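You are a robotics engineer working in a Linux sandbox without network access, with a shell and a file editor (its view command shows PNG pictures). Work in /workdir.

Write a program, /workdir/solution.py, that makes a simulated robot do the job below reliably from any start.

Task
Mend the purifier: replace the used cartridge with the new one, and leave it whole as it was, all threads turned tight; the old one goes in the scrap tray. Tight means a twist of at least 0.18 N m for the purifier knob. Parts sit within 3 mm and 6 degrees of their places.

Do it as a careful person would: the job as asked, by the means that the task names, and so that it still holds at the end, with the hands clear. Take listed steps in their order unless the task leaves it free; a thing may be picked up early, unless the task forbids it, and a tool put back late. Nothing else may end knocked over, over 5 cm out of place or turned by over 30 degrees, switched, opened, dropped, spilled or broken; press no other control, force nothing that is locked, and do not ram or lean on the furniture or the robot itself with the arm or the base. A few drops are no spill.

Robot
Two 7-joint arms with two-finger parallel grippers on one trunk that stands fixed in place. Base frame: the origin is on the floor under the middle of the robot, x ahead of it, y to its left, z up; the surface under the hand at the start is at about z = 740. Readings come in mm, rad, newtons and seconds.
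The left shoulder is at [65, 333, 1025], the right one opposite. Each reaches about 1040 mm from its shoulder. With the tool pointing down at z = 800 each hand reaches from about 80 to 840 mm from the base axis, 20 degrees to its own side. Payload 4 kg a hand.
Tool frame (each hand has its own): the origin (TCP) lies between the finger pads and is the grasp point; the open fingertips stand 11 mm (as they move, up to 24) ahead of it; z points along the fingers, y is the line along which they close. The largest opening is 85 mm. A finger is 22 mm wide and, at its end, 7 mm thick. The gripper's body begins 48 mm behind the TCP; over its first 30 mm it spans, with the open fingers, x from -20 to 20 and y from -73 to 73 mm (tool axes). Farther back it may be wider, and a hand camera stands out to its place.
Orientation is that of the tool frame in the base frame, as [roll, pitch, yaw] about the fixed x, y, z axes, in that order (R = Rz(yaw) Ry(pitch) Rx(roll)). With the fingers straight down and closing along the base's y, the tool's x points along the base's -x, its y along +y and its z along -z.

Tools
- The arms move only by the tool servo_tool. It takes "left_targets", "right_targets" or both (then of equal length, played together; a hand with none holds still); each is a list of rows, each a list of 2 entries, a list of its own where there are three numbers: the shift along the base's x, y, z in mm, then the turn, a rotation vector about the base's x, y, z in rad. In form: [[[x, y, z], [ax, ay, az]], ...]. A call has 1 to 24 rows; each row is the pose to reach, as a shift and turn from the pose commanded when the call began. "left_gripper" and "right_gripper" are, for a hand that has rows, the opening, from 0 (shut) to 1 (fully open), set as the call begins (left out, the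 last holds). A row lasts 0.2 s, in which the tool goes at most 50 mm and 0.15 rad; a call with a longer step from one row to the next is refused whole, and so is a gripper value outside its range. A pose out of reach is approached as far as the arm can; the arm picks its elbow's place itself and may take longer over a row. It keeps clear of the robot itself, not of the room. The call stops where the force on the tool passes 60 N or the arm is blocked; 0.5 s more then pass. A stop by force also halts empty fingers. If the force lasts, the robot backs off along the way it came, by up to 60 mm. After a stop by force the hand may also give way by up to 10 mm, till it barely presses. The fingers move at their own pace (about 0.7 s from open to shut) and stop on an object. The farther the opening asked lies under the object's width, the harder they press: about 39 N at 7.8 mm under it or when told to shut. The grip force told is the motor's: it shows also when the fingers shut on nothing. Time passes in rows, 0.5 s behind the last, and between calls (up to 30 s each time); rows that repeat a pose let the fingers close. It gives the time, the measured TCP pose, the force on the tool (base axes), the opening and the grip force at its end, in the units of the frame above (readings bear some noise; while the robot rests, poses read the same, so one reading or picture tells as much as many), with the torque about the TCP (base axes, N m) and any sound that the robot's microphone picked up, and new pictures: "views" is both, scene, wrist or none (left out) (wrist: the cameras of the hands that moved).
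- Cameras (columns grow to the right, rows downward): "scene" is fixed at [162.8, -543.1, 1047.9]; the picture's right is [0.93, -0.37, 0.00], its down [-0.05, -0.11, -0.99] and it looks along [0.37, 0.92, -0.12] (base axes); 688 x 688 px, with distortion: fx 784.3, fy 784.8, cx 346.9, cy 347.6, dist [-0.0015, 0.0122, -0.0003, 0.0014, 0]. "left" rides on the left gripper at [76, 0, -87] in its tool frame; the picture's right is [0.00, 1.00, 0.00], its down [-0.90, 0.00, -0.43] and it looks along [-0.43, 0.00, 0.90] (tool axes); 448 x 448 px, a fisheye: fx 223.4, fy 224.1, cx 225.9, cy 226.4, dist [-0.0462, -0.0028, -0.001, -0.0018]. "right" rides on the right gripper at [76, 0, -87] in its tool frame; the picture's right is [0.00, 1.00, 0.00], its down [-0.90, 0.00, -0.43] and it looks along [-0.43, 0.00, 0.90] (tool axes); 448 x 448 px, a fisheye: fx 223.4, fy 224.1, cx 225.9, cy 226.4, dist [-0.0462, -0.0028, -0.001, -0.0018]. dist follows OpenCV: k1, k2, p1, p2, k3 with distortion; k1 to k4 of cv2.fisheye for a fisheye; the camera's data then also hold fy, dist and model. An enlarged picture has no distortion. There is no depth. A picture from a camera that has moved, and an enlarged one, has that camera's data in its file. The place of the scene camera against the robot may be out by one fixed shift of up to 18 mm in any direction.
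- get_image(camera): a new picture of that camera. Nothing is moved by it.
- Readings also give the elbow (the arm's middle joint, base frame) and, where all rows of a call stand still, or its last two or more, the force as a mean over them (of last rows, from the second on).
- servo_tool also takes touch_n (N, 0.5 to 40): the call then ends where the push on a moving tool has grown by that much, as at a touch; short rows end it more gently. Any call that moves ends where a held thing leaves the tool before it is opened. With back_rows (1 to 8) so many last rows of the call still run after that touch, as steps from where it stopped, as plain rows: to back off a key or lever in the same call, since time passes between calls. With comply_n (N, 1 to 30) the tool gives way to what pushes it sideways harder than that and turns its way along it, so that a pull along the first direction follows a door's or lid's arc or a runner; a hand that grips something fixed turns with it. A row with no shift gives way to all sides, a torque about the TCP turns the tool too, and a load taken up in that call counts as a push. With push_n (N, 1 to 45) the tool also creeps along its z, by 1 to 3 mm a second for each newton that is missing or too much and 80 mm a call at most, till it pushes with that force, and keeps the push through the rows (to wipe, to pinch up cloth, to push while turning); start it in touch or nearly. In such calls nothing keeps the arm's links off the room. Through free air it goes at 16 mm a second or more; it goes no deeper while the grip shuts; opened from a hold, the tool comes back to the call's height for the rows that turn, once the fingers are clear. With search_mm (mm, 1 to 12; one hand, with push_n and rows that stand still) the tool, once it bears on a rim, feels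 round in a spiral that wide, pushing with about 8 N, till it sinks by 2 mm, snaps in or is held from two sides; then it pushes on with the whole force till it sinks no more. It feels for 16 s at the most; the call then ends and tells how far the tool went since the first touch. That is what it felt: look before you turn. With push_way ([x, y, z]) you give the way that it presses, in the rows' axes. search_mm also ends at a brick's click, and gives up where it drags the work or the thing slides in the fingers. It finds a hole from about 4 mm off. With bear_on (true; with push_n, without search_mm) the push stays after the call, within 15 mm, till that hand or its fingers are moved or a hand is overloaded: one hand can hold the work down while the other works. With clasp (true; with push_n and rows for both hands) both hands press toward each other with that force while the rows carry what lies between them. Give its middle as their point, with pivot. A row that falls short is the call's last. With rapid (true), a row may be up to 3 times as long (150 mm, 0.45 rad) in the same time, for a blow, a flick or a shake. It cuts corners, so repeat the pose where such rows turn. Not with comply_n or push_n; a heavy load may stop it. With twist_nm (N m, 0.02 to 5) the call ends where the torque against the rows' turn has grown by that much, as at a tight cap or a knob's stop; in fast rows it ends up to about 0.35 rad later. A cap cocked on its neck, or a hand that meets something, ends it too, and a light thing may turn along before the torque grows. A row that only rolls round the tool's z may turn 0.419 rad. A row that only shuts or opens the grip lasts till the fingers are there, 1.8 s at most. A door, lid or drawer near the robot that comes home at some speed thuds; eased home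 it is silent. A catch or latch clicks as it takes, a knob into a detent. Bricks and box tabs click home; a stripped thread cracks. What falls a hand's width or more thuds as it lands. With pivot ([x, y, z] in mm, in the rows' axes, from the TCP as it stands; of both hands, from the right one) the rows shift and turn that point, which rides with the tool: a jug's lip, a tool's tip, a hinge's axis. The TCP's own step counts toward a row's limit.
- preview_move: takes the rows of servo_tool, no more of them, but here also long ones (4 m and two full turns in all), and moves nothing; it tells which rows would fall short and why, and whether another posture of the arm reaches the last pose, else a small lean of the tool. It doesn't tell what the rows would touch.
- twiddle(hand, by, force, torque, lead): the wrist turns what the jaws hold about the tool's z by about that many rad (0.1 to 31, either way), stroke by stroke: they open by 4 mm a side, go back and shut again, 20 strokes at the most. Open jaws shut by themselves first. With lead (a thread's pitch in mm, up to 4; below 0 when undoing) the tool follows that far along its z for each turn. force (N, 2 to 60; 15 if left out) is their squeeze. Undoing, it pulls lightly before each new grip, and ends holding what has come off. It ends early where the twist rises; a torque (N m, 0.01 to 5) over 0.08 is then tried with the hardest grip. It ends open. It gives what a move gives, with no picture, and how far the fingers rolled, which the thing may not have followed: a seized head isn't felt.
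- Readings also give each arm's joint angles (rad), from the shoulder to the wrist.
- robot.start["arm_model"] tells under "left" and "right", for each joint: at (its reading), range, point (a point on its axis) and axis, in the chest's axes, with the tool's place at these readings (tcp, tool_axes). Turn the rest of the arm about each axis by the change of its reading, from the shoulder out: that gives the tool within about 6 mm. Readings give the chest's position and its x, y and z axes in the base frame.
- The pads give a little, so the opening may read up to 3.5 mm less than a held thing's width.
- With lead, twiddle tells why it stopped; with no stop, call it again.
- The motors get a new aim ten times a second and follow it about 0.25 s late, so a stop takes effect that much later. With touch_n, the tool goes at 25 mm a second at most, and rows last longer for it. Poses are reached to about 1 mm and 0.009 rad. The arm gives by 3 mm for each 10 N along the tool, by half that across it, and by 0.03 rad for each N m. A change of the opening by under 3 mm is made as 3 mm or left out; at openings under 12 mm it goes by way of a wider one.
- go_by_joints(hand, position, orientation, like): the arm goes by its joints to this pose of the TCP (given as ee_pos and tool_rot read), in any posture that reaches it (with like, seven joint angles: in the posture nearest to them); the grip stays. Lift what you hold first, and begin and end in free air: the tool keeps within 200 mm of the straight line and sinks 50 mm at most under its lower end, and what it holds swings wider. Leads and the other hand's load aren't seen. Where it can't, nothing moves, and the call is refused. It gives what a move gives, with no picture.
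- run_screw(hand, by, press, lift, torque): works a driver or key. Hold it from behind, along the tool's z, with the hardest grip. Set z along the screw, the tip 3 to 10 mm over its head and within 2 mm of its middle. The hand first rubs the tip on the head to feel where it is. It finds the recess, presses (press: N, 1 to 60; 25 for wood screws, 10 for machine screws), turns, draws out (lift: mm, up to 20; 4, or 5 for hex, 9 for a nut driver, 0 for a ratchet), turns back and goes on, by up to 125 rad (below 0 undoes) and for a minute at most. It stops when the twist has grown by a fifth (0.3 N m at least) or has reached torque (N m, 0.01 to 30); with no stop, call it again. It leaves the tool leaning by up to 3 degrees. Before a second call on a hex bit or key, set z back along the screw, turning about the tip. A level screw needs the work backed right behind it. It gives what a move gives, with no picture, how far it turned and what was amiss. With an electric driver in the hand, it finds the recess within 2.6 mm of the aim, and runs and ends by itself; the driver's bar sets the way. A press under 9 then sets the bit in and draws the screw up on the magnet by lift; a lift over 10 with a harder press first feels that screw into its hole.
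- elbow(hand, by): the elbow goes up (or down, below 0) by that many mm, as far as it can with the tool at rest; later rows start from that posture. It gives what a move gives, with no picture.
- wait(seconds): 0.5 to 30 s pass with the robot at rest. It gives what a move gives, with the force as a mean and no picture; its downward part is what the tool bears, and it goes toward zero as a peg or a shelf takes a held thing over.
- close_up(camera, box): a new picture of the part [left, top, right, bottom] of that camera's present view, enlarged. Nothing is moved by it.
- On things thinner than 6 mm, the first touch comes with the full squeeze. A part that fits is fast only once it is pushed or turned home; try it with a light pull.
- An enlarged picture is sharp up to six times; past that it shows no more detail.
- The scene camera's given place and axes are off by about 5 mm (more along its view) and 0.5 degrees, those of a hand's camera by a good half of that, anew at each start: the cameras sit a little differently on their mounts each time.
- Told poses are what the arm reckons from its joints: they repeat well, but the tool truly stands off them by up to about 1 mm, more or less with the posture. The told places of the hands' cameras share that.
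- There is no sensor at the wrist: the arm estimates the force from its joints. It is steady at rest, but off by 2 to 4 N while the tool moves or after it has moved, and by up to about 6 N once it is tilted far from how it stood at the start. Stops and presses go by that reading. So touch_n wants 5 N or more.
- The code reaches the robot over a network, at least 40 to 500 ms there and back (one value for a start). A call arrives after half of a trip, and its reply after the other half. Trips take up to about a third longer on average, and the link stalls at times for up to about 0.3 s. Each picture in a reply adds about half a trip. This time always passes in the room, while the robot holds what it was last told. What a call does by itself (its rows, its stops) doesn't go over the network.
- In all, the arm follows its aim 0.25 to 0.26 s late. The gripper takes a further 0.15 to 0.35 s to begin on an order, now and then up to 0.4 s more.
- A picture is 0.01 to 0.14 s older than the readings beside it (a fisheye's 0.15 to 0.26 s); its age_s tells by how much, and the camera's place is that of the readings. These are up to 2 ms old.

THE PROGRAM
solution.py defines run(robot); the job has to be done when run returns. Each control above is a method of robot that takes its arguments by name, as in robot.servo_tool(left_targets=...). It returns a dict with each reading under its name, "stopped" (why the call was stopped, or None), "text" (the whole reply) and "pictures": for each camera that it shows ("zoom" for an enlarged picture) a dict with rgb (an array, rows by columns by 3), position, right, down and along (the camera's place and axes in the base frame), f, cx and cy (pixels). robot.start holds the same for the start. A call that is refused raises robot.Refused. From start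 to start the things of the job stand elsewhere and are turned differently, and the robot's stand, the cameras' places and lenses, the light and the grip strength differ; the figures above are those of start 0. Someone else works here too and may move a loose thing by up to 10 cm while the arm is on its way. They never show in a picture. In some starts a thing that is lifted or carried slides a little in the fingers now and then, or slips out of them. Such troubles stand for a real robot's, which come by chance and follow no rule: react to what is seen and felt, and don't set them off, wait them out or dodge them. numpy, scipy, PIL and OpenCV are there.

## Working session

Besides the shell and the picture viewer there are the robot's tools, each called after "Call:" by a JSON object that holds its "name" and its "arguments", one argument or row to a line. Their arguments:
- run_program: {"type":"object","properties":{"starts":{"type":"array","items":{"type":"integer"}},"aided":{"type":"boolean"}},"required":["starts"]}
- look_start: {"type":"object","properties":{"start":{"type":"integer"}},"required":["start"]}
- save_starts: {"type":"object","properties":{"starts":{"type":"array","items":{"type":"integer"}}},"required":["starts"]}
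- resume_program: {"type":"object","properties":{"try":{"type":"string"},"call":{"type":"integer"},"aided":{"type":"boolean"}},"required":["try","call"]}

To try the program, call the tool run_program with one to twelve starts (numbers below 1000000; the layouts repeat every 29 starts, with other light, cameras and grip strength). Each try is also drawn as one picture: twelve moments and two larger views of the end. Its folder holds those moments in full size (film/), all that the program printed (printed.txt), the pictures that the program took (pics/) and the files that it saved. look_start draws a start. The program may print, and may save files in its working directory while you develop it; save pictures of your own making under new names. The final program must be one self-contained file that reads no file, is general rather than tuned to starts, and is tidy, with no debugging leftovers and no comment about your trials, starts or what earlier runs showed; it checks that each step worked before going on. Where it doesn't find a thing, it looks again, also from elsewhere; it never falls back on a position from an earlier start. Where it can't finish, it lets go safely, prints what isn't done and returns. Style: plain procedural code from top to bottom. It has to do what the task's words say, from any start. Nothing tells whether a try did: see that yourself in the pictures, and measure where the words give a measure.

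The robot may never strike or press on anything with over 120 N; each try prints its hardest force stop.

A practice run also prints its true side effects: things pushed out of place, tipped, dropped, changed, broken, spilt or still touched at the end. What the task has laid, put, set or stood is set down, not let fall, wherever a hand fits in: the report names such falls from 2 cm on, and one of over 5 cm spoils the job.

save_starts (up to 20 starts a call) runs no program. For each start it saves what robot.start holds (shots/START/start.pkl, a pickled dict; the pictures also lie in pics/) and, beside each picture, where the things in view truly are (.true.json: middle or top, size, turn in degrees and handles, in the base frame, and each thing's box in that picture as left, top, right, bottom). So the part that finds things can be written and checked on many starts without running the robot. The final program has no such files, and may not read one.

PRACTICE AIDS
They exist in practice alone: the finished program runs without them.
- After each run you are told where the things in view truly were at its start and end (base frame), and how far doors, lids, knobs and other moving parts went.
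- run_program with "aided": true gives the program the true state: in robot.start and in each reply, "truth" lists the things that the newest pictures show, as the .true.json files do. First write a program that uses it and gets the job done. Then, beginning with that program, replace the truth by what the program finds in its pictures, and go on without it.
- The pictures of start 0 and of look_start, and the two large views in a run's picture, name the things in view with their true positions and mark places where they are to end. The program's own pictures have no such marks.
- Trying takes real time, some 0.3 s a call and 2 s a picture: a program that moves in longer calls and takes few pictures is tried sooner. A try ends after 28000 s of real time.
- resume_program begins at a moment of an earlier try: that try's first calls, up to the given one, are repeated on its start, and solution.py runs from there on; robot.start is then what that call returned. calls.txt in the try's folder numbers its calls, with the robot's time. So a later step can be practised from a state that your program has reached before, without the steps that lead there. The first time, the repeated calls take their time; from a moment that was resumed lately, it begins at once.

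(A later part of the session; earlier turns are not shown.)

```bash
cd /workdir; sed -n 420,830p solution.py
```

```text
    solution = least_squares(misses, start, x_scale=[1, 1, 1, 0.005, 0.005, 0.005, 1, 1])
    return solution.x[:6], at_height(solution.x[6:], z), np.abs(solution.fun[:-6]).max()



# ---------------------------------------------------------------- moving the hand

def tool_frame(job):
    """The TCP's position and the tool's axes, as last read."""
    axes = Rotation.from_euler("xyz", job.reading["left_tool_rot"]).as_matrix()
    return np.array(job.reading["left_ee_pos"], float), axes


def bearing(point):
    """The way from the shoulder to the point: at this heading the wrist has room to both sides."""
    return np.arctan2(point[1] - SHOULDER[1], point[0] - SHOULDER[0])


def nearest_turn(angle, near):
    """The angle, give or take whole turns, that lies nearest to near."""
    return near + (angle - near + np.pi) % (2 * np.pi) - np.pi


def hand_pose(job):
    """The hand's pose as last read; the wrist's roll tells which way round its heading is wound."""
    position, axes = tool_frame(job)
    heading = nearest_turn(np.arctan2(axes[0, 1], -axes[1, 1]), bearing(position) - job.reading["left_joint angles"][6])
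    return np.append(position, [heading, np.arcsin(axes[2, 0])])


def with_height(pose, z):
    return np.concatenate([pose[:2], [z], pose[3:]])


def mind_elbow(job):
    """Swing the elbow back up if it has drifted toward the wall."""
    (position, axes), elbow = tool_frame(job), job.reading["left_elbow"]
    if elbow[1] > job.wall - 2 * ELBOW_ROOM and bearing(elbow) > bearing(position - HAND_LENGTH * axes[:, 2]) + 0.1:
        job.reading = job.robot.elbow(hand="left", by=30)


def move(job, pose, step=40.0, **options):
    """Go straight toward the pose, by step mm a row. Returns why the hand stopped, or None."""
    for _ in range(4):
        mind_elbow(job)
        start, (position, axes) = hand_pose(job), tool_frame(job)
        change = pose - start
        count = int(max(np.linalg.norm(change[:3]) / step, np.linalg.norm(change[3:]) / 0.11)) + 1
        path = start + np.outer(np.arange(1, count + 1)[:23] / count, change)
        rows = [[(p[:3] - position).tolist(), Rotation.from_matrix(tool_axes(*p[3:]) @ axes.T).as_rotvec().tolist()]
                for p in path]
        job.reading = job.robot.servo_tool(left_targets=rows + rows[-1:], **options)
        if job.reading["stopped"] or count <= 23:
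            break
    if job.held and not holds(job, job.held):
        raise Setback(f"the {job.held} slipped out of the fingers")
    return job.reading["stopped"]


def go(job, pose, **options):
    """Go to the pose through free air."""
    for _ in range(2):
        stopped = move(job, pose, **options)
        miss = hand_pose(job) - pose
        if stopped or abs(job.reading["left_force"][2]) > 15:
            raise Setback(f"the hand met something on its way ({stopped})")
        if np.linalg.norm(miss[:3]) < 3 and np.linalg.norm(miss[3:]) < 0.04:
            return
    raise Setback("the hand didn't reach its pose")


def feel_down(job, pose, step=5.0, force=7.0):
    """Go toward the pose till the hand meets something. Returns the height that is left."""
    for _ in range(4):
        before = hand_pose(job)[2]
        stopped = move(job, pose, step, touch_n=force)
        if not stopped or "blocked" in stopped or before - hand_pose(job)[2] < 1.0:
            break
    return hand_pose(job)[2] - pose[2]


def set_fingers(job, width):
    job.reading = job.robot.servo_tool(left_targets=[[[0, 0, 0], [0, 0, 0]]], left_gripper=min(width / 85, 1.0))


def holds(job, name):
    return (abs(job.reading["left_gripper_width"] - 2 * PARTS[name].radius + 1) < 3.5
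            and job.reading["left_gripper_force"] > 10)


def travel_height(name):
    """The TCP's height on the way, with that part in the hand or with none."""
    return TRAVEL + max(28.0, PARTS[name].height + PARTS[name].grip if name else 0.0)


def rise(job):
    pose = hand_pose(job)
    if pose[2] < travel_height(job.held) - 3:
        go(job, with_height(pose, travel_height(job.held)), step=20.0)


# ---------------------------------------------------------------- choosing poses and spots

def place_of(job, name):
    return at_height(job.places[FOOT], TABLE + PARTS[name].seat) if name in job.built else job.places[name]


def cells_of_things(job, margin, but=None):
    return np.any([cells_near([place], PARTS[name].radius + margin)
                   for name, place in job.places.items() if name != but], 0)


def reliefs(job, spared=()):
    """How high things may stand within each of the MARGINS, but for those at the spared places.

    What is neither bare table nor a known thing is taken to be a low box or, where it is wide, a steep slope.
    """
    unknown = ~job.free & ~cells_of_things(job, 15)
    heights = np.where(unknown, np.maximum(45, 25 + 1.4 * CELL * ndimage.distance_transform_edt(unknown)), 0.0)
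    heights[GRID[..., 0] < job.front] = 0.0
    heights[GRID[..., 1] > job.wall] = 500.0
    things = [(spout_line(job.places[FOOT], job.spout), 8.0, TABLE + SPOUT[:, 2].max() + 4),
              ([job.places[FOOT]], PARTS[HOUSING].radius, ROD_TOP)]
    things += [([place], PARTS[name].radius, place[2]) for name, place in job.places.items()]
    for points, radius, top in things:
        cells = cells_near(points, radius)
        heights[cells] = np.maximum(heights[cells], top - TABLE)
    for place in spared:
        heights[cells_near([place], PARTS[HOUSING].radius + 4)] = 0.0
    return np.stack([(ndimage.maximum_filter if margin > 0 else ndimage.minimum_filter)
                     (heights, 2 * int(abs(margin) / CELL) + 1) for margin in MARGINS])


def hand_outline(name):
    """Points all through the hand that is open round the part, or else shut; the fingers' ends first."""
    inner = PARTS[name].radius + 10 if name else 0.0
    boxes = [[(-11, 11), (inner, inner + 12), (-10, 21)]] + [[(-16, 16), (inner, inner + 28), (-45, -12)]] + HAND
    halves = [lattice(*(np.linspace(low, high, int((high - low) / 15) + 2) for low, high in box)) for box in boxes]
    points = [np.concatenate([half, half * [1, -1, 1]]) for half in halves]
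    return points[0], np.concatenate(points[1:])


def view_pose(job, point, heading, lean):
    """The pose that puts the camera straight over the point; upright with a load, which would hide it."""
    stance = [heading, 0.0 if job.held else lean]
    return np.append(at_height(point - tool_axes(*stance) @ CAMERA, travel_height(job.held)), stance)


def within_reach(job, pose):
    """Whether the arm can bend so as to bring the hand into the pose, with its elbow off the wall."""
    along = tool_axes(*pose[3:])[:, 2]
    wrist = pose[:3] - HAND_LENGTH * along - SHOULDER
    span = np.linalg.norm(wrist)
    if not ARM_SPAN[0] < span < ARM_SPAN[1]:
        return False
    out = (span ** 2 + UPPER_ARM ** 2 - FOREARM ** 2) / (2 * span)     # the elbow, along and off that line
    off = np.sqrt(UPPER_ARM ** 2 - out ** 2)
    swing = 0.15 + 0.2 * (bearing(pose) - pose[3]) + max(-along[1], 0)     # it follows the hand's roll and lean
    return (SHOULDER[1] + wrist[1] * out / span + off * np.sin(swing) < job.wall - ELBOW_ROOM
            and np.arccos(wrist @ along / span) - np.arctan2(off, span - out) < WRIST_BEND)


def straightened(job, pose):
    """The pose at the height of travel, with as little of its lean as the arm's reach allows."""
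    over = with_height(pose, travel_height(job.held))
    return next((other for other in (over * [1, 1, 1, 1, share] for share in (0, 0.4, 0.7))
                 if within_reach(job, other)), over)


def cell_index(points):
    cells = ((points[:, :2] - GRID[0, 0]) / CELL).round().astype(int)
    return tuple(np.clip(cells, 0, np.array(GRID.shape[:2]) - 1).T)


def clearance(heights, outline, pose):
    """The gap between the hand and the nearest thing; below 0 where they would meet."""
    tips, body = (pose[:3] + points @ tool_axes(*pose[3:]).T for points in outline)
    tips[:, 2] = np.maximum(tips[:, 2], TABLE + 20)      # they may come near the bare table
    points = np.concatenate([tips, body])
    rows, columns = cell_index(points)
    return np.maximum(points[:, 2] - TABLE - heights[:, rows, columns], MARGINS[:, None] - 4).min()


def awkwardness(job, heights, outline, pose):
    """What speaks against coming down into the pose: near things, a turned wrist, a setback there.

    It is infinite if the arm doesn't reach, or if there is no room even at the height of travel.
    """
    turn, over = abs(pose[3] - bearing(pose)), with_height(pose, travel_height(job.held))
    poses = [pose, over, straightened(job, pose)]
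    if abs(pose[4]) < 0.5:
        poses.append(view_pose(job, pose[:3], *pose[3:]))
    highest = with_height(pose, travel_height(HOUSING if pose[2] > TABLE + 60 else KNOB))
    if turn > 2.5 or not all(within_reach(job, other) for other in poses + [highest]):
        return np.inf
    gaps = [clearance(heights, outline, other) for other in poses]
    if min(gaps[1:]) < 0:
        return np.inf
    setbacks = sum(np.linalg.norm((pose - other) * [1, 1, 0, 100, 100]) < 60 for other in job.setbacks)
    return CRAMPED * np.exp(-min(gaps) / 7) + turn + 5 * setbacks


def cheapest(options, complaint):
    """The rest of the option (cost, ...) that costs least."""
    best = min(options, key=lambda option: option[0], default=[np.inf])
    if np.isinf(best[0]):
        raise Setback(complaint)
    return best[1:]


def choose_stance(job, top, name, leans=(0.0, 0.15, 0.3, 0.45)):
    """Heading and lean for handling the part with its top there."""
    heights, outline, point = reliefs(job, [top]), hand_outline(name), top + PARTS[name].grip * UP
    options = [(awkwardness(job, heights, outline, np.append(point, [heading, lean])) + 20 * abs(lean), heading, lean)
               for heading, lean in lattice(bearing(top) + np.arange(-1.6, 1.9, 0.1), leans)]
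    return cheapest(options, f"the {name} is out of reach")


def parking_pose(job, name, grips, half_length=0.0):
    """A pose for setting the part on a free spot, with the first of the grips; all of them have room there.

    A grip is (how far the TCP is ahead of the part's middle, its height, the lean). A part that is
    to lie reaches half_length both ways along the heading.
    """
    taken = cells_near(spout_line(job.places[FOOT], job.spout), 25.0) | cells_of_things(job, 5)
    room = CELL * ndimage.distance_transform_edt(job.free & ~taken)
    usable = (room > PARTS[name].radius + 12) & (np.linalg.norm(GRID - SHOULDER[:2], axis=-1) < 650)
    drawback = (0.3 * np.maximum(75 - room, 0) + 0.012 * np.linalg.norm(GRID - job.places[FOOT][:2], axis=-1)
                + 0.2 * np.maximum(GRID[..., 1] - job.wall + 115, 0))
    heights, outline, options = reliefs(job), hand_outline(name), [(np.inf, None)]
    while usable.any() and drawback[usable].min() + 2 < min(cost for cost, _ in options):
        best = np.argmin(drawback[usable])
        spot = at_height(GRID[usable][best], 0)
        for heading in bearing(spot) + np.arange(-2.4, 2.5, 0.2):
            if room[cell_index(spot + np.outer([-half_length, half_length], way(heading)))].min() > PARTS[name].radius:
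                poses = [np.append(spot + ahead * way(heading) + z * UP, [heading, lean]) for ahead, z, lean in grips]
                cost = drawback[usable][best] + sum(awkwardness(job, heights, outline, pose) for pose in poses)
                options.append((cost, poses[0]))
        usable &= ~cells_near([spot], 15)
    return cheapest(options, f"the table has no free spot for the {name}")[0]


# ---------------------------------------------------------------- finding things

def take_picture(job):
    """A picture from the hand, and the outlines of the hand and its load in it."""
    picture = remounted(job.robot.get_image(camera="left")["pictures"]["left"], job.mount)
    outlines = [lattice([-20, 14], np.linspace(-75, 75, 7), [-80, -30, 24])]
    if job.held:
        part = PARTS[job.held]
        outlines.append(np.concatenate([(part.radius + 4) * circle(12) + (part.grip + depth) * UP
                                        for depth in (0, part.height + 4)]))
    position, axes = tool_frame(job)
    return picture, [position + outline @ axes.T for outline in outlines]


def enlarge(job, point, radius):
    """An enlarged picture of what lies within the radius of the point."""
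    position, axes = tool_frame(job)
    local = (point - position) @ axes
    half = np.clip(job.lens["f"] * radius / np.linalg.norm(local - CAMERA), 38, 150)
    middle = np.clip(project(job.lens, local), half, len(job.lens["rgb"]) - half)
    box = [int(value) for value in np.append(middle - half, middle + half)]
    return remounted(job.robot.close_up(camera="left", box=box)["pictures"]["zoom"], job.mount)


def looks_of(job, name):
    """The colours by which a thing is known where it now stands."""
    z = job.places[name][2]
    looks = on_circles(LOOKS[name], z)
    if name == FOOT and job.built:
        looks += on_circles(LOOKS[job.built[-1]], TABLE + PARTS[job.built[-1]].seat)
    elif name not in (FOOT, TRAY):
        looks += on_circles([("ground", PARTS[name].radius + gap, 0.6) for gap in (7, 16)], z)
    return looks


def look_down(job, point, stance):
    """A picture from straight over the point. Shade and sheen vary, so the nearest table sets its colours."""
    go(job, view_pose(job, point, *stance))
    picture, hidden = take_picture(job)
    bare = job.free & ~cells_of_things(job, 10)
    distance = np.linalg.norm(GRID - point[:2], axis=-1)
    near = bare & (distance <= np.sort(distance[bare])[:2000].max())
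    return [with_masks(picture, hidden, table_tone([picture], near))]


def survey(job, sought, near=130.0):
    """Look over the table from four places, others each time: map it and note where the things stand.

    Things are looked for that near to their last places, the sought ones then everywhere.
    """
    rise(job)
    go(job, with_height(straightened(job, hand_pose(job)), hand_pose(job)[2]))
    shots = []
    shift = np.array([[0, 0, 0, 0, 0], [-45, -50, 0, 0, 0], [-45, 45, 0, 0.4, 0]])[job.surveys % 3]
    job.surveys += 1
    for x, y in ((460, 300), (620, 300), (620, 130), (460, 130)):
        go(job, shift + [x, y, 1060.0, 0.0, 0.0])
        shots.append(take_picture(job))
    tone = table_tone([picture for picture, _ in shots], WORK_AREA)
    pictures = [with_masks(*shot, tone) for shot in shots]
    if np.isinf(job.wall):
        job.front, job.wall = table_edges(pictures)
    table = (GRID[..., 0] >= job.front) & (GRID[..., 1] <= job.wall)
    job.free = map_of(pictures, "table") & table
    job.ground = (job.ground | job.free) & table
    job.lost = []
    for name, place in job.places.items():
        for reach in (near, np.inf) if name in sought else (near,):
            xy, score = best_match(pictures, looks_of(job, name), job.ground & cells_near([place], reach))
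            if score > (FAIR_MATCH if name == FOOT else GOOD_MATCH):    # the foot's sheen takes on the table's colour
                job.places[name] = at_height(xy, place[2])
                break
        else:
            job.lost.append(name)
    job.spout = spout_angle(pictures, job.places[FOOT])
    return pictures


def locate(job, name, stance):
    """Measure where a thing stands, with the camera straight over it."""
    base = FOOT if name in job.built else name
    looks = looks_of(job, base)
    for _ in range(3):
        expected = job.places[base]
        pictures = look_down(job, expected, stance)
        xy, score = best_match(pictures, looks, cells_near([expected], 40))
        if score < FAIR_MATCH:
            break
        job.places[base] = at_height(xy, expected[2])
        if np.linalg.norm(xy - expected[:2]) > 15:
            continue
        if name == TRAY:
            return job.places[TRAY]
        guess = place_of(job, name)
        picture = enlarge(job, guess, PARTS[name].radius + 18)
        top, share = fit_standing(picture, name, guess)
        if share > 0.55 and abs(top[2] - guess[2]) < 15 and match(pictures, looks, top[None]) > FAIR_MATCH:
            top = on_level(picture, top, guess[2])
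            job.places[base] = at_height(top, expected[2])
            return top
    raise Setback(f"the {name} doesn't show where it was")


def calibrate(job):
    """Find how the camera truly sits on the hand, from views of the knob from several sides."""
    ahead = bearing(job.places[FOOT])
    knob = locate(job, KNOB, [ahead, 0.0])
    views, low = [], travel_height(None)
    for turn, back, z in ((0.0, 1, low), (0.0, 1, low + 60), (-1.3, 0, low), (0.0, 0, low),
                          (0.9, 0, low), (1.8, 0, low), (1.8, 0, low + 60)):
        offset = back * tool_axes(ahead + turn, 0.0) @ CAMERA
        go(job, np.append(at_height(knob - offset, z), [ahead + turn, 0.0]))
        picture = enlarge(job, knob - 12 * UP, 42.0)
        top, share = fit_standing(picture, KNOB, knob)
        if share > 0.6:
            views.append((picture, top - 10 * UP))
    if len(views) < 6:
        raise Setback("the knob doesn't show clearly")
    mount, _, miss = solve_mount(views, knob[2] - 10)
    if miss > 1.0:
        raise Setback("the views of the knob don't agree")
    job.mount = job.mount + mount


def see_between_fingers(job, name, lean):
    """Where the part's top is in the tool frame, and the lean at which the part stands upright."""
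    position, axes = tool_frame(job)
    expected = tool_axes(0, lean).T @ (-PARTS[name].grip * UP)
    top = position + axes @ expected
    picture = enlarge(job, top + axes[:, 2] * 8, PARTS[name].radius + 20)
    shifts = 0.8 * lattice(range(-10, 11), range(-5, 6), range(-15, 16, 2))
    found, share = fit_rims(picture, name, top, axes, shifts, lean + 0.05 * np.arange(-2, 3), held=True)
    if share < 0.45:
        raise Setback(f"the {name} doesn't show between the fingers")
    return expected + found[:3], found[3]


# ---------------------------------------------------------------- the steps

def reach_round(job, name, stance):
    """Bring the open fingers down on both sides of the part."""
    part = PARTS[name]
    pose = np.append(locate(job, name, stance) + part.grip * UP, stance)
    go(job, with_height(pose, travel_height(None)), left_gripper=min((2 * part.radius + 22) / 85, 1.0))
    if feel_down(job, pose) > 3:
        raise Setback(f"the fingers met something over the {name}")
    job.hold, job.lean = see_between_fingers(job, name, stance[1])
    offset = tool_axes(*stance) @ job.hold + part.grip * UP
    if np.linalg.norm(offset[:2]) > 4 or abs(offset[2]) > 14:
        raise Setback(f"the {name} isn't in the middle of the fingers")
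    return pose


def note_held(job, name):
    job.held = name
    if name in job.built:
        job.built.remove(name)
    else:
        del job.places[name]


def pick_up(job, name):
    reach_round(job, name, choose_stance(job, place_of(job, name), name))
    set_fingers(job, 0.0)
    if not holds(job, name):
        raise Setback(f"the fingers didn't shut on the {name}")
    note_held(job, name)
    rise(job)
```

```bash
cd /workdir; sed -n 830,1230p solution.py
```

```text
def unscrew_knob(job):
    """Turn the knob off its thread and lift it."""
    pose = reach_round(job, KNOB, [bearing(job.places[FOOT]) - 1.2, 0.0])
    for turns in range(2, 14, 2):
        job.reading = job.robot.twiddle(hand="left", by=-4 * np.pi, force=20, lead=-PITCH)
        if holds(job, KNOB):
            note_held(job, KNOB)
            return rise(job)
        if job.reading["stopped"]:
            break
        go(job, np.append(pose[:3] + min(turns * PITCH, THREAD) * UP, [hand_pose(job)[3], 0.0]))
    raise Setback("the knob didn't come off")


def seat_for(job, name, goal):
    """Where the held part's top is to end, looked at afresh, and the heading to bring it there."""
    part = PARTS[name]
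    if goal is not None:
        top = at_height(job.places[goal], TABLE + (part.seat if goal == FOOT else part.height + TRAY_FLOOR))
        stance = choose_stance(job, top, name, [job.lean])
        return at_height(locate(job, goal, stance), top[2]), stance[0]
    pose = parking_pose(job, name, [(0.0, TABLE + part.height + part.grip, job.lean)])
    bare = on_circles([("table", radius, 0.9) for radius in np.arange(5, part.radius + 12, 8)], TABLE)
    if match(look_down(job, pose[:3], pose[3:]), bare, pose[None]) < 0.9:
        raise Setback(f"the spot for the {name} is taken")
    return at_height(pose, TABLE + part.height), pose[3]


def put_down(job, name, goal):
    """Lower the held part onto the rod (goal FOOT), into the tray or (goal None) onto the table."""
    part = PARTS[name]
    top, heading = seat_for(job, name, goal)
    on_thread = name == KNOB and goal == FOOT
    if on_thread:
        top = top + THREAD * UP

    def pose_at(z):
        return np.append(at_height(top, z) - tool_axes(heading, job.lean) @ job.hold, [heading, job.lean])

    go(job, with_height(pose_at(top[2]), travel_height(name)))
    job.hold, job.lean = see_between_fingers(job, name, job.lean)
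    go(job, with_height(pose_at(top[2]), travel_height(name)))
    if goal == FOOT:
        for _ in range(2):
            go(job, pose_at(ROD_TOP + 6 + part.height), step=10.0)
    if feel_down(job, pose_at(top[2] + 4)) > 3 and goal == FOOT:
        job.reading = job.robot.servo_tool(left_targets=[[[0, 0, 0], [0, 0, 0]]] * 3, push_n=8, search_mm=4,
                                           push_way=[0, 0, -1])
        top = at_height(tool_frame(job)[0] + tool_frame(job)[1] @ job.hold, top[2])
        feel_down(job, pose_at(top[2] + 4))
    miss = feel_down(job, pose_at(top[2] - 9), step=1.5) - 9
    if not -8 < miss < (3 if goal == FOOT else 7):
        raise Setback(f"the {name} didn't come to rest where it should ({miss:.0f} mm off)")
    job.held = None
    job.done.add((name, goal))
    if goal == FOOT:
        job.built.append(name)
    else:
        job.places[name] = top
    if not on_thread:
        set_fingers(job, 2 * part.radius + 20)
        rise(job)


def run_knob_down(job):
    """Turn the knob down its thread till it meets the housing."""
    if not holds(job, KNOB) or abs(job.lean) > 0.04:
        set_fingers(job, 60.0)
        rise(job)
        reach_round(job, KNOB, [bearing(job.places[FOOT]), 0.0])
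    seat = place_of(job, KNOB) + PARTS[KNOB].grip * UP
    for turns in range(2, 10, 2):
        job.reading = job.robot.twiddle(hand="left", by=4 * np.pi, force=20, torque=0.08, lead=PITCH)
        if job.reading["stopped"]:
            break
        go(job, np.append(seat + max(THREAD - turns * PITCH, 0) * UP, [hand_pose(job)[3], 0.0]))
    go(job, np.append(seat, [bearing(seat) + 0.4, 0.0]), left_gripper=60 / 85)
    if see_between_fingers(job, KNOB, 0.0)[0][2] < PARTS[KNOB].grip - THREAD / 2:
        job.done.remove((KNOB, FOOT))
        raise Setback("the knob stopped short of its seat")


def turn_a_little(job, **options):
    """Turn the hand clockwise by a small step. Returns the twist that it then feels."""
    rows = [[[0, 0, 0], [0, 0, -0.017 * i]] for i in (1, 2, 3)]
    job.reading = job.robot.servo_tool(left_targets=rows, **options)
    return job.reading["left_torque"][2]


def tighten_knob(job):
    """Turn the knob on by small steps till its twist is well over tight.

    The hand bears on it meanwhile, or the foot would spin on the table. The twist is felt only
    roughly, so means are compared with those of the same steps with open fingers.
    """
    idle, twists = np.mean([turn_a_little(job) for _ in range(6)]), []
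    set_fingers(job, 0.0)
    if not holds(job, KNOB):
        raise Setback("the fingers didn't shut on the knob")
    push = 0.33 * job.reading["left_gripper_force"]
    while len(twists) < 18 and (len(twists) < 9 or np.mean(twists[-4:]) < 2 * TIGHT):
        twists.append(turn_a_little(job, push_n=push) - idle)
    set_fingers(job, 60.0)
    rise(job)
    if np.mean(twists[-4:]) < TIGHT:
        raise Setback("the knob doesn't feel tight")


def look_at(job, name):
    return locate(job, name, choose_stance(job, place_of(job, name), name))


def in_tray(job, point):
    return np.linalg.norm((point - locate(job, TRAY, hand_pose(job)[3:]))[:2]) < IN_TRAY


def bring(job, name, goal):
    """Take the part to its goal, unless it was put there already, and see that it stands there."""
    if goal == TRAY and job.fell_in_tray:
        return
    if (name, goal) not in job.done:
        if name == KNOB and name in job.built:
            unscrew_knob(job)
        elif job.held != name:
            pick_up(job, name)
        put_down(job, name, goal)
    if (name, goal) == (KNOB, FOOT):
        run_knob_down(job)
        tighten_knob(job)
    top = look_at(job, name)
    if goal == TRAY and not in_tray(job, top):
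        job.done.remove((name, goal))
        raise Setback(f"the {name} isn't in the {TRAY}")


def get_ready(job):
    """Move the right hand aside and bring the left one over the table."""
    aside = np.array([380.0, -300.0, 1120.0])
    shift = aside - job.reading["right_ee_pos"]
    count = int(np.linalg.norm(shift) / 40) + 1
    job.reading = job.robot.servo_tool(right_targets=[[(shift * (i + 1) / count).tolist(), [0, 0, 0]]
                                                      for i in range(count)])
    if np.linalg.norm(aside - job.reading["right_ee_pos"]) > 30:
        raise Stuck("the right hand doesn't get out of the way")
    job.reading = job.robot.go_by_joints(hand="left", position=[460, 280, 1080], orientation=[np.pi, 0, 0],
                                         like=[0.15, 0.2, 0.0, 1.5, 0.0, 1.45, 0.15])


def find_things(job):
    """Search the table for the purifier, the new cartridge and the tray."""
    job.places = {name: BEFORE_ARM + PARTS[name].height * UP for name in (FOOT, NEW, TRAY)}
    survey(job, job.places, near=350.0)
    if job.lost:
        raise Setback(f"the {job.lost[0]} doesn't show")
    calibrate(job)
    job.ground = job.free | cells_of_things(job, 15)


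# ---------------------------------------------------------------- when a step goes wrong

def release(job):
    """Lower what the hand holds till it bears on something, open the fingers and take them clear."""
    name = job.held
    if name and holds(job, name):
        feel_down(job, with_height(hand_pose(job), TABLE + 18), step=3.0)
    job.held = None
    set_fingers(job, 2 * PARTS[name].radius + 20 if name else 85.0)
    rise(job)


def stands(job, name, on_rod):
    """Whether the part stands upright on the rod, or else on the table where it was last seen."""
    if on_rod and name not in job.built:
        job.built.append(name)
    try:
        look_at(job, name)
    except Setback:
        if on_rod:
            job.built.remove(name)
            job.done.discard((name, FOOT))
        return False
    if on_rod:
        job.places.pop(name, None)
    return True


def see_lying(job, name, pictures):
    """The middle of a part that lies on its side, and the way in which its top points."""
    part = PARTS[name]
    cells = ndimage.binary_erosion(job.ground, iterations=2) & ~cells_of_things(job, 0.6 * part.radius, but=TRAY)
    untried = cells.copy()
    for reach in (200, 300, np.inf, np.inf):
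        guess, _, score = find_lying(pictures, name, untried & cells_near([job.fell_from], reach))
        if score < 0.5:
            continue
        untried &= ~cells_near([guess], 30)
        job.free |= job.ground & cells_near([guess], part.height / 2 + part.radius)
        try:
            stance = choose_stance(job, at_height(guess, ROD_TOP), name)
        except Setback:
            continue
        middle, angle, score = find_lying(look_down(job, guess, stance), name, cells_near([guess], 30))
        if score > 0.65 and cells[cell_index(middle[None])]:
            break
    else:
        raise Setback(f"the {name} doesn't show anywhere within reach")
    ends = np.array([angle, angle + np.pi])
    if name in (HOUSING, KNOB):
        return middle, top_end(enlarge(job, middle, part.height / 2 + 24), name, middle, ends)
    return middle, ends[np.argmax([(middle - job.fell_from) @ way(end) for end in ends])]


def swing_to(job, pose):
    """Go over the pose at the height of travel, with the hand upright on the way."""
    for waypoint in (straightened(job, hand_pose(job)), straightened(job, pose), pose):
        go(job, with_height(waypoint, travel_height(job.held)))


def shift_part(job, name, start, end, side):
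    """Take the part with the hand in the pose start and set it down with the hand in the pose end.

    side: 1 if the part's top, when it lies, points along the hand's heading, else -1.
    """
    set_fingers(job, 2 * PARTS[name].radius + 18)
    swing_to(job, start)
    if feel_down(job, start) > 4:
        raise Setback(f"the fingers met something over the {name}")
    set_fingers(job, 0.0)
    if not holds(job, name):
        raise Setback(f"the fingers didn't shut on the {name}")
    job.held = name
    for pose in (end, start):
        try:
            rise(job)
            swing_to(job, pose)
            break
        except Setback:
            job.setbacks.append(pose)
    pose = hand_pose(job)
    job.fell_from = pose[:3] - 80 * side * way(pose[3])
    job.places[name] = at_height(pose, TABLE + PARTS[name].height)
    release(job)


def roll_aside(job, name, middle, angle):
    """Roll a lying part toward more room and easier reach, under the tips of the shut fingers."""
    room = np.minimum(CELL * ndimage.distance_transform_edt(job.free & ~cells_of_things(job, 0)), 30)

    def appeal(side):
        path = middle + np.outer([35, 50, 65], way(side))
        return room[cell_index(path)].mean() - 0.1 * np.linalg.norm(path[1] - BEFORE_ARM)

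    toward = max(angle + np.pi * np.array([-0.5, 0.5]), key=appeal)
    heights, outline, options = reliefs(job), hand_outline(None), []
    for turn, lean, behind in lattice(np.arange(8) * np.pi / 4, [0.0, -0.3, 0.3, -0.55, 0.55], [0.6, 0.25]):
        heading = nearest_turn(toward + turn, bearing(middle))
        lowest_edge = tool_axes(heading, lean) @ [-11 * np.sign(lean), 0, 23]
        point = middle + PARTS[name].radius * (0.5 * UP - behind * way(toward))
        pose = np.append(point - lowest_edge, [heading, lean])
        options.append((awkwardness(job, heights, outline, pose) + 20 * abs(lean) - 50 * behind, pose))
    pose, = cheapest(options, f"the {name} lies out of reach")
    set_fingers(job, 0.0)
    swing_to(job, pose)
    feel_down(job, with_height(pose, pose[2] + 20))
    feel_down(job, pose, step=1.5, force=5.0)
    move(job, hand_pose(job) + np.append(40 * way(toward), [0, 0]), step=4.0)
    rise(job)


def tip_over(job, name, middle, angle, haste):
    """Stand up a part that lies with its top toward the angle; lay one on its head (angle None) on its side.

    The hand takes it leaning one way and sets it down leaning the other. Where it has too little
    room for that (haste: how little will do), the part is only moved to a better place.
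    """
    part = PARTS[name]
    if angle is None:       # low, high: the TCP over the table, before and after; ahead: its offset from the middle
        angles, low, high, ahead, tip = np.arange(0, 6.2, 0.3), part.height + 3, part.radius + 8, 8.0, 0.9 * TIP
    else:
        angles, low, high = [angle], part.radius + 8, max(part.height - 15, 26.0)
        ahead, tip = max(part.height / 2 - 15, 6.0), part.tip * TIP
    plain = lattice(np.linspace(-0.7, 0.7, 5) * (part.height / 2 - 5), [0.0, -0.25, 0.25, -0.5, 0.5])
    heights, outline, options = reliefs(job), hand_outline(name), []
    for toward, side in lattice(angles, [1, -1]):
        leans = tip[::int(side)]
        heading = nearest_turn(toward + (side < 0) * np.pi, bearing(middle))
        for shift, lean in [(ahead, leans[0]), *plain]:
            pose = np.append(at_height(middle + shift * way(toward), TABLE + low), [heading, lean])
            cost = awkwardness(job, heights, outline, pose)
            if cost < 2 * CRAMPED:
                cost = 2 * cost - haste if lean == leans[0] else cost + 5 * abs(lean) + 0.02 * abs(shift)
                options.append((cost, pose, shift, side, leans))
    if angle is not None and not options:
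        return roll_aside(job, name, middle, angle)
    start, shift, side, leans = cheapest(options, f"the {name} lies out of reach")
    if start[4] == leans[0]:
        end = parking_pose(job, name, [(0.0, TABLE + high, leans[1])])
    else:
        grips = [(side * shift, TABLE + low, start[4]), (side * ahead, TABLE + low, leans[0])]
        end = parking_pose(job, name, grips, part.height / 2)
    shift_part(job, name, start, end, side)


def recover(job, name):
    """Get the hand clear, look over the table again, and see that the part is held or stands upright."""
    if job.held and not holds(job, job.held):
        job.fell_from = tool_frame(job)[0]
        job.held = None
    if not job.held:
        set_fingers(job, 85.0)
    for haste in (15, 30, 45, 60, 75):
        if not job.held and name not in job.built:
            job.places.setdefault(name, at_height(job.fell_from, TABLE + PARTS[name].height))
        pictures = survey(job, [name])
        if job.held:
            return
        if name in job.places and name not in job.lost and stands(job, name, False):
            middle, angle = job.places[name], None
            if name != KNOB or not shows_hole(enlarge(job, middle, 30), middle):
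                return
            job.free |= job.ground & cells_near([job.places.pop(name)], 35)
        else:
            job.places.pop(name, None)
            if stands(job, name, True):
                return
            middle, angle = see_lying(job, name, pictures)
            if name == USED and in_tray(job, middle):
                job.fell_in_tray = True
                return
        tip_over(job, name, middle, angle, haste)
    raise Setback(f"the {name} won't stand up")


def persist(job, step, *arguments):
    """Do the step; after a setback, recover the part that it handles and try it again."""
    for attempt in range(6):
        try:
            if attempt and arguments:
                recover(job, arguments[0])
            return step(job, *arguments)
        except (Setback, job.robot.Refused) as setback:
            reason = str(setback)
            job.setbacks.append(hand_pose(job))
            print("Setback:", reason)
    raise Stuck(reason)


def let_go(job):
    """Stand what the hand holds on the table, or else on what lies under it, and take the hand clear."""
    with suppress(Setback, Stuck, job.robot.Refused):
        if job.held:
            rise(job)
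            put_down(job, job.held, None)
    with suppress(Setback, job.robot.Refused):
        release(job)


# ---------------------------------------------------------------- the job

def new_job(robot):
    """What the program knows: at first only how the purifier is built and the hand's camera."""
    job = SimpleNamespace(
        robot=robot, reading=robot.start,
        lens=None, mount=np.zeros(6),               # the camera in the tool frame, and the error of its place
        surveys=0, front=0.0, wall=np.inf,
        free=None, ground=True,                     # the map's cells that are bare table, and those that ever were
        places={}, lost=[], spout=0.0,              # what stands on the table, and what the last survey missed
        built=[USED, RING, HOUSING, KNOB],          # the parts on the rod, from the foot up
        held=None, hold=None, lean=0.0,             # the part in the hand, and how it sits there
        done=set(), setbacks=[], fell_from=np.zeros(3), fell_in_tray=False)
    position, axes = tool_frame(job)
    lens = robot.start["pictures"]["left"]
    job.lens = dict(lens, position=(lens["position"] - position) @ axes,
                    **{axis: lens[axis] @ axes for axis in ("right", "down", "along")})
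    return job


def run(robot):
    job = new_job(robot)
    steps = [(KNOB, None), (HOUSING, None), (RING, None), (USED, TRAY),
             (NEW, FOOT), (RING, FOOT), (HOUSING, FOOT), (KNOB, FOOT), (USED, TRAY)]
    try:
        persist(job, get_ready)
        persist(job, find_things)
        while steps:
            persist(job, bring, *steps[0])
            steps.pop(0)
        print("Done: the new cartridge is in, the knob is tight and the used cartridge is in the tray.")
    except Stuck as reason:
        let_go(job)
        left = dict.fromkeys(f"{name} to the {goal or 'table'}" for name, goal in steps)
        print(f"Stopped, as {reason}. Not done:", ", ".join(left))
```

```bash
cd /workdir; cat dev/build.sh; tail -c 200 dev/p1.py | cat -A | tail -4; head -c 200 dev/p2.py | cat -A | head -4
```

```text
#!/bin/bash
# build.sh [clean | extra files]
cd /workdir; cat dev/p1.py dev/p2.py > dev/sol.py
if [ "$1" = clean ]; then cp dev/sol.py solution.py; else cat dev/sol.py dev/hooks.py "$@" > solution.py; fi
python3 -c "import ast;ast.parse(open('solution.py').read())" && wc -l solution.py
oint in views], 0))$
    solution = least_squares(misses, start, x_scale=[1, 1, 1, 0.005, 0.005, 0.005, 1, 1])$
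    return solution.x[:6], at_height(solution.x[6:], z), np.abs(solution.fun[:-6]).max()$
$
$
$
# ---------------------------------------------------------------- moving the hand$
$
```

```bash
cd /workdir; sed -i '$ d' dev/p1.py; dev/build.sh clean; sed -n 418,427p solution.py; python3 - <<'E'
import ast,re
src=open('/workdir/solution.py').read()
t=ast.parse(src)
names=[]
for n in t.body:
    if isinstance(n,(ast.FunctionDef,ast.ClassDef)): names.append(n.name)
    elif isinstance(n,ast.Assign):
        for x in ast.walk(n.targets[0]):
            if isinstance(x,ast.Name): names.append(x.id)
    elif isinstance(n,(ast.Import,ast.ImportFrom)):
        names+= [a.asname or a.name for a in n.names]
for n in names:
    if len(re.findall(r'\b'+n+r'\b',src))<2: print('unused',n)
E
cp solution.py dev/sol049.py
```

```text
1222 solution.py

    start = np.append(np.zeros(6), np.mean([point[:2] for _, point in views], 0))
    solution = least_squares(misses, start, x_scale=[1, 1, 1, 0.005, 0.005, 0.005, 1, 1])
    return solution.x[:6], at_height(solution.x[6:], z), np.abs(solution.fun[:-6]).max()


# ---------------------------------------------------------------- moving the hand

def tool_frame(job):
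    """The TCP's position and the tool's axes, as last read."""
unused run
```

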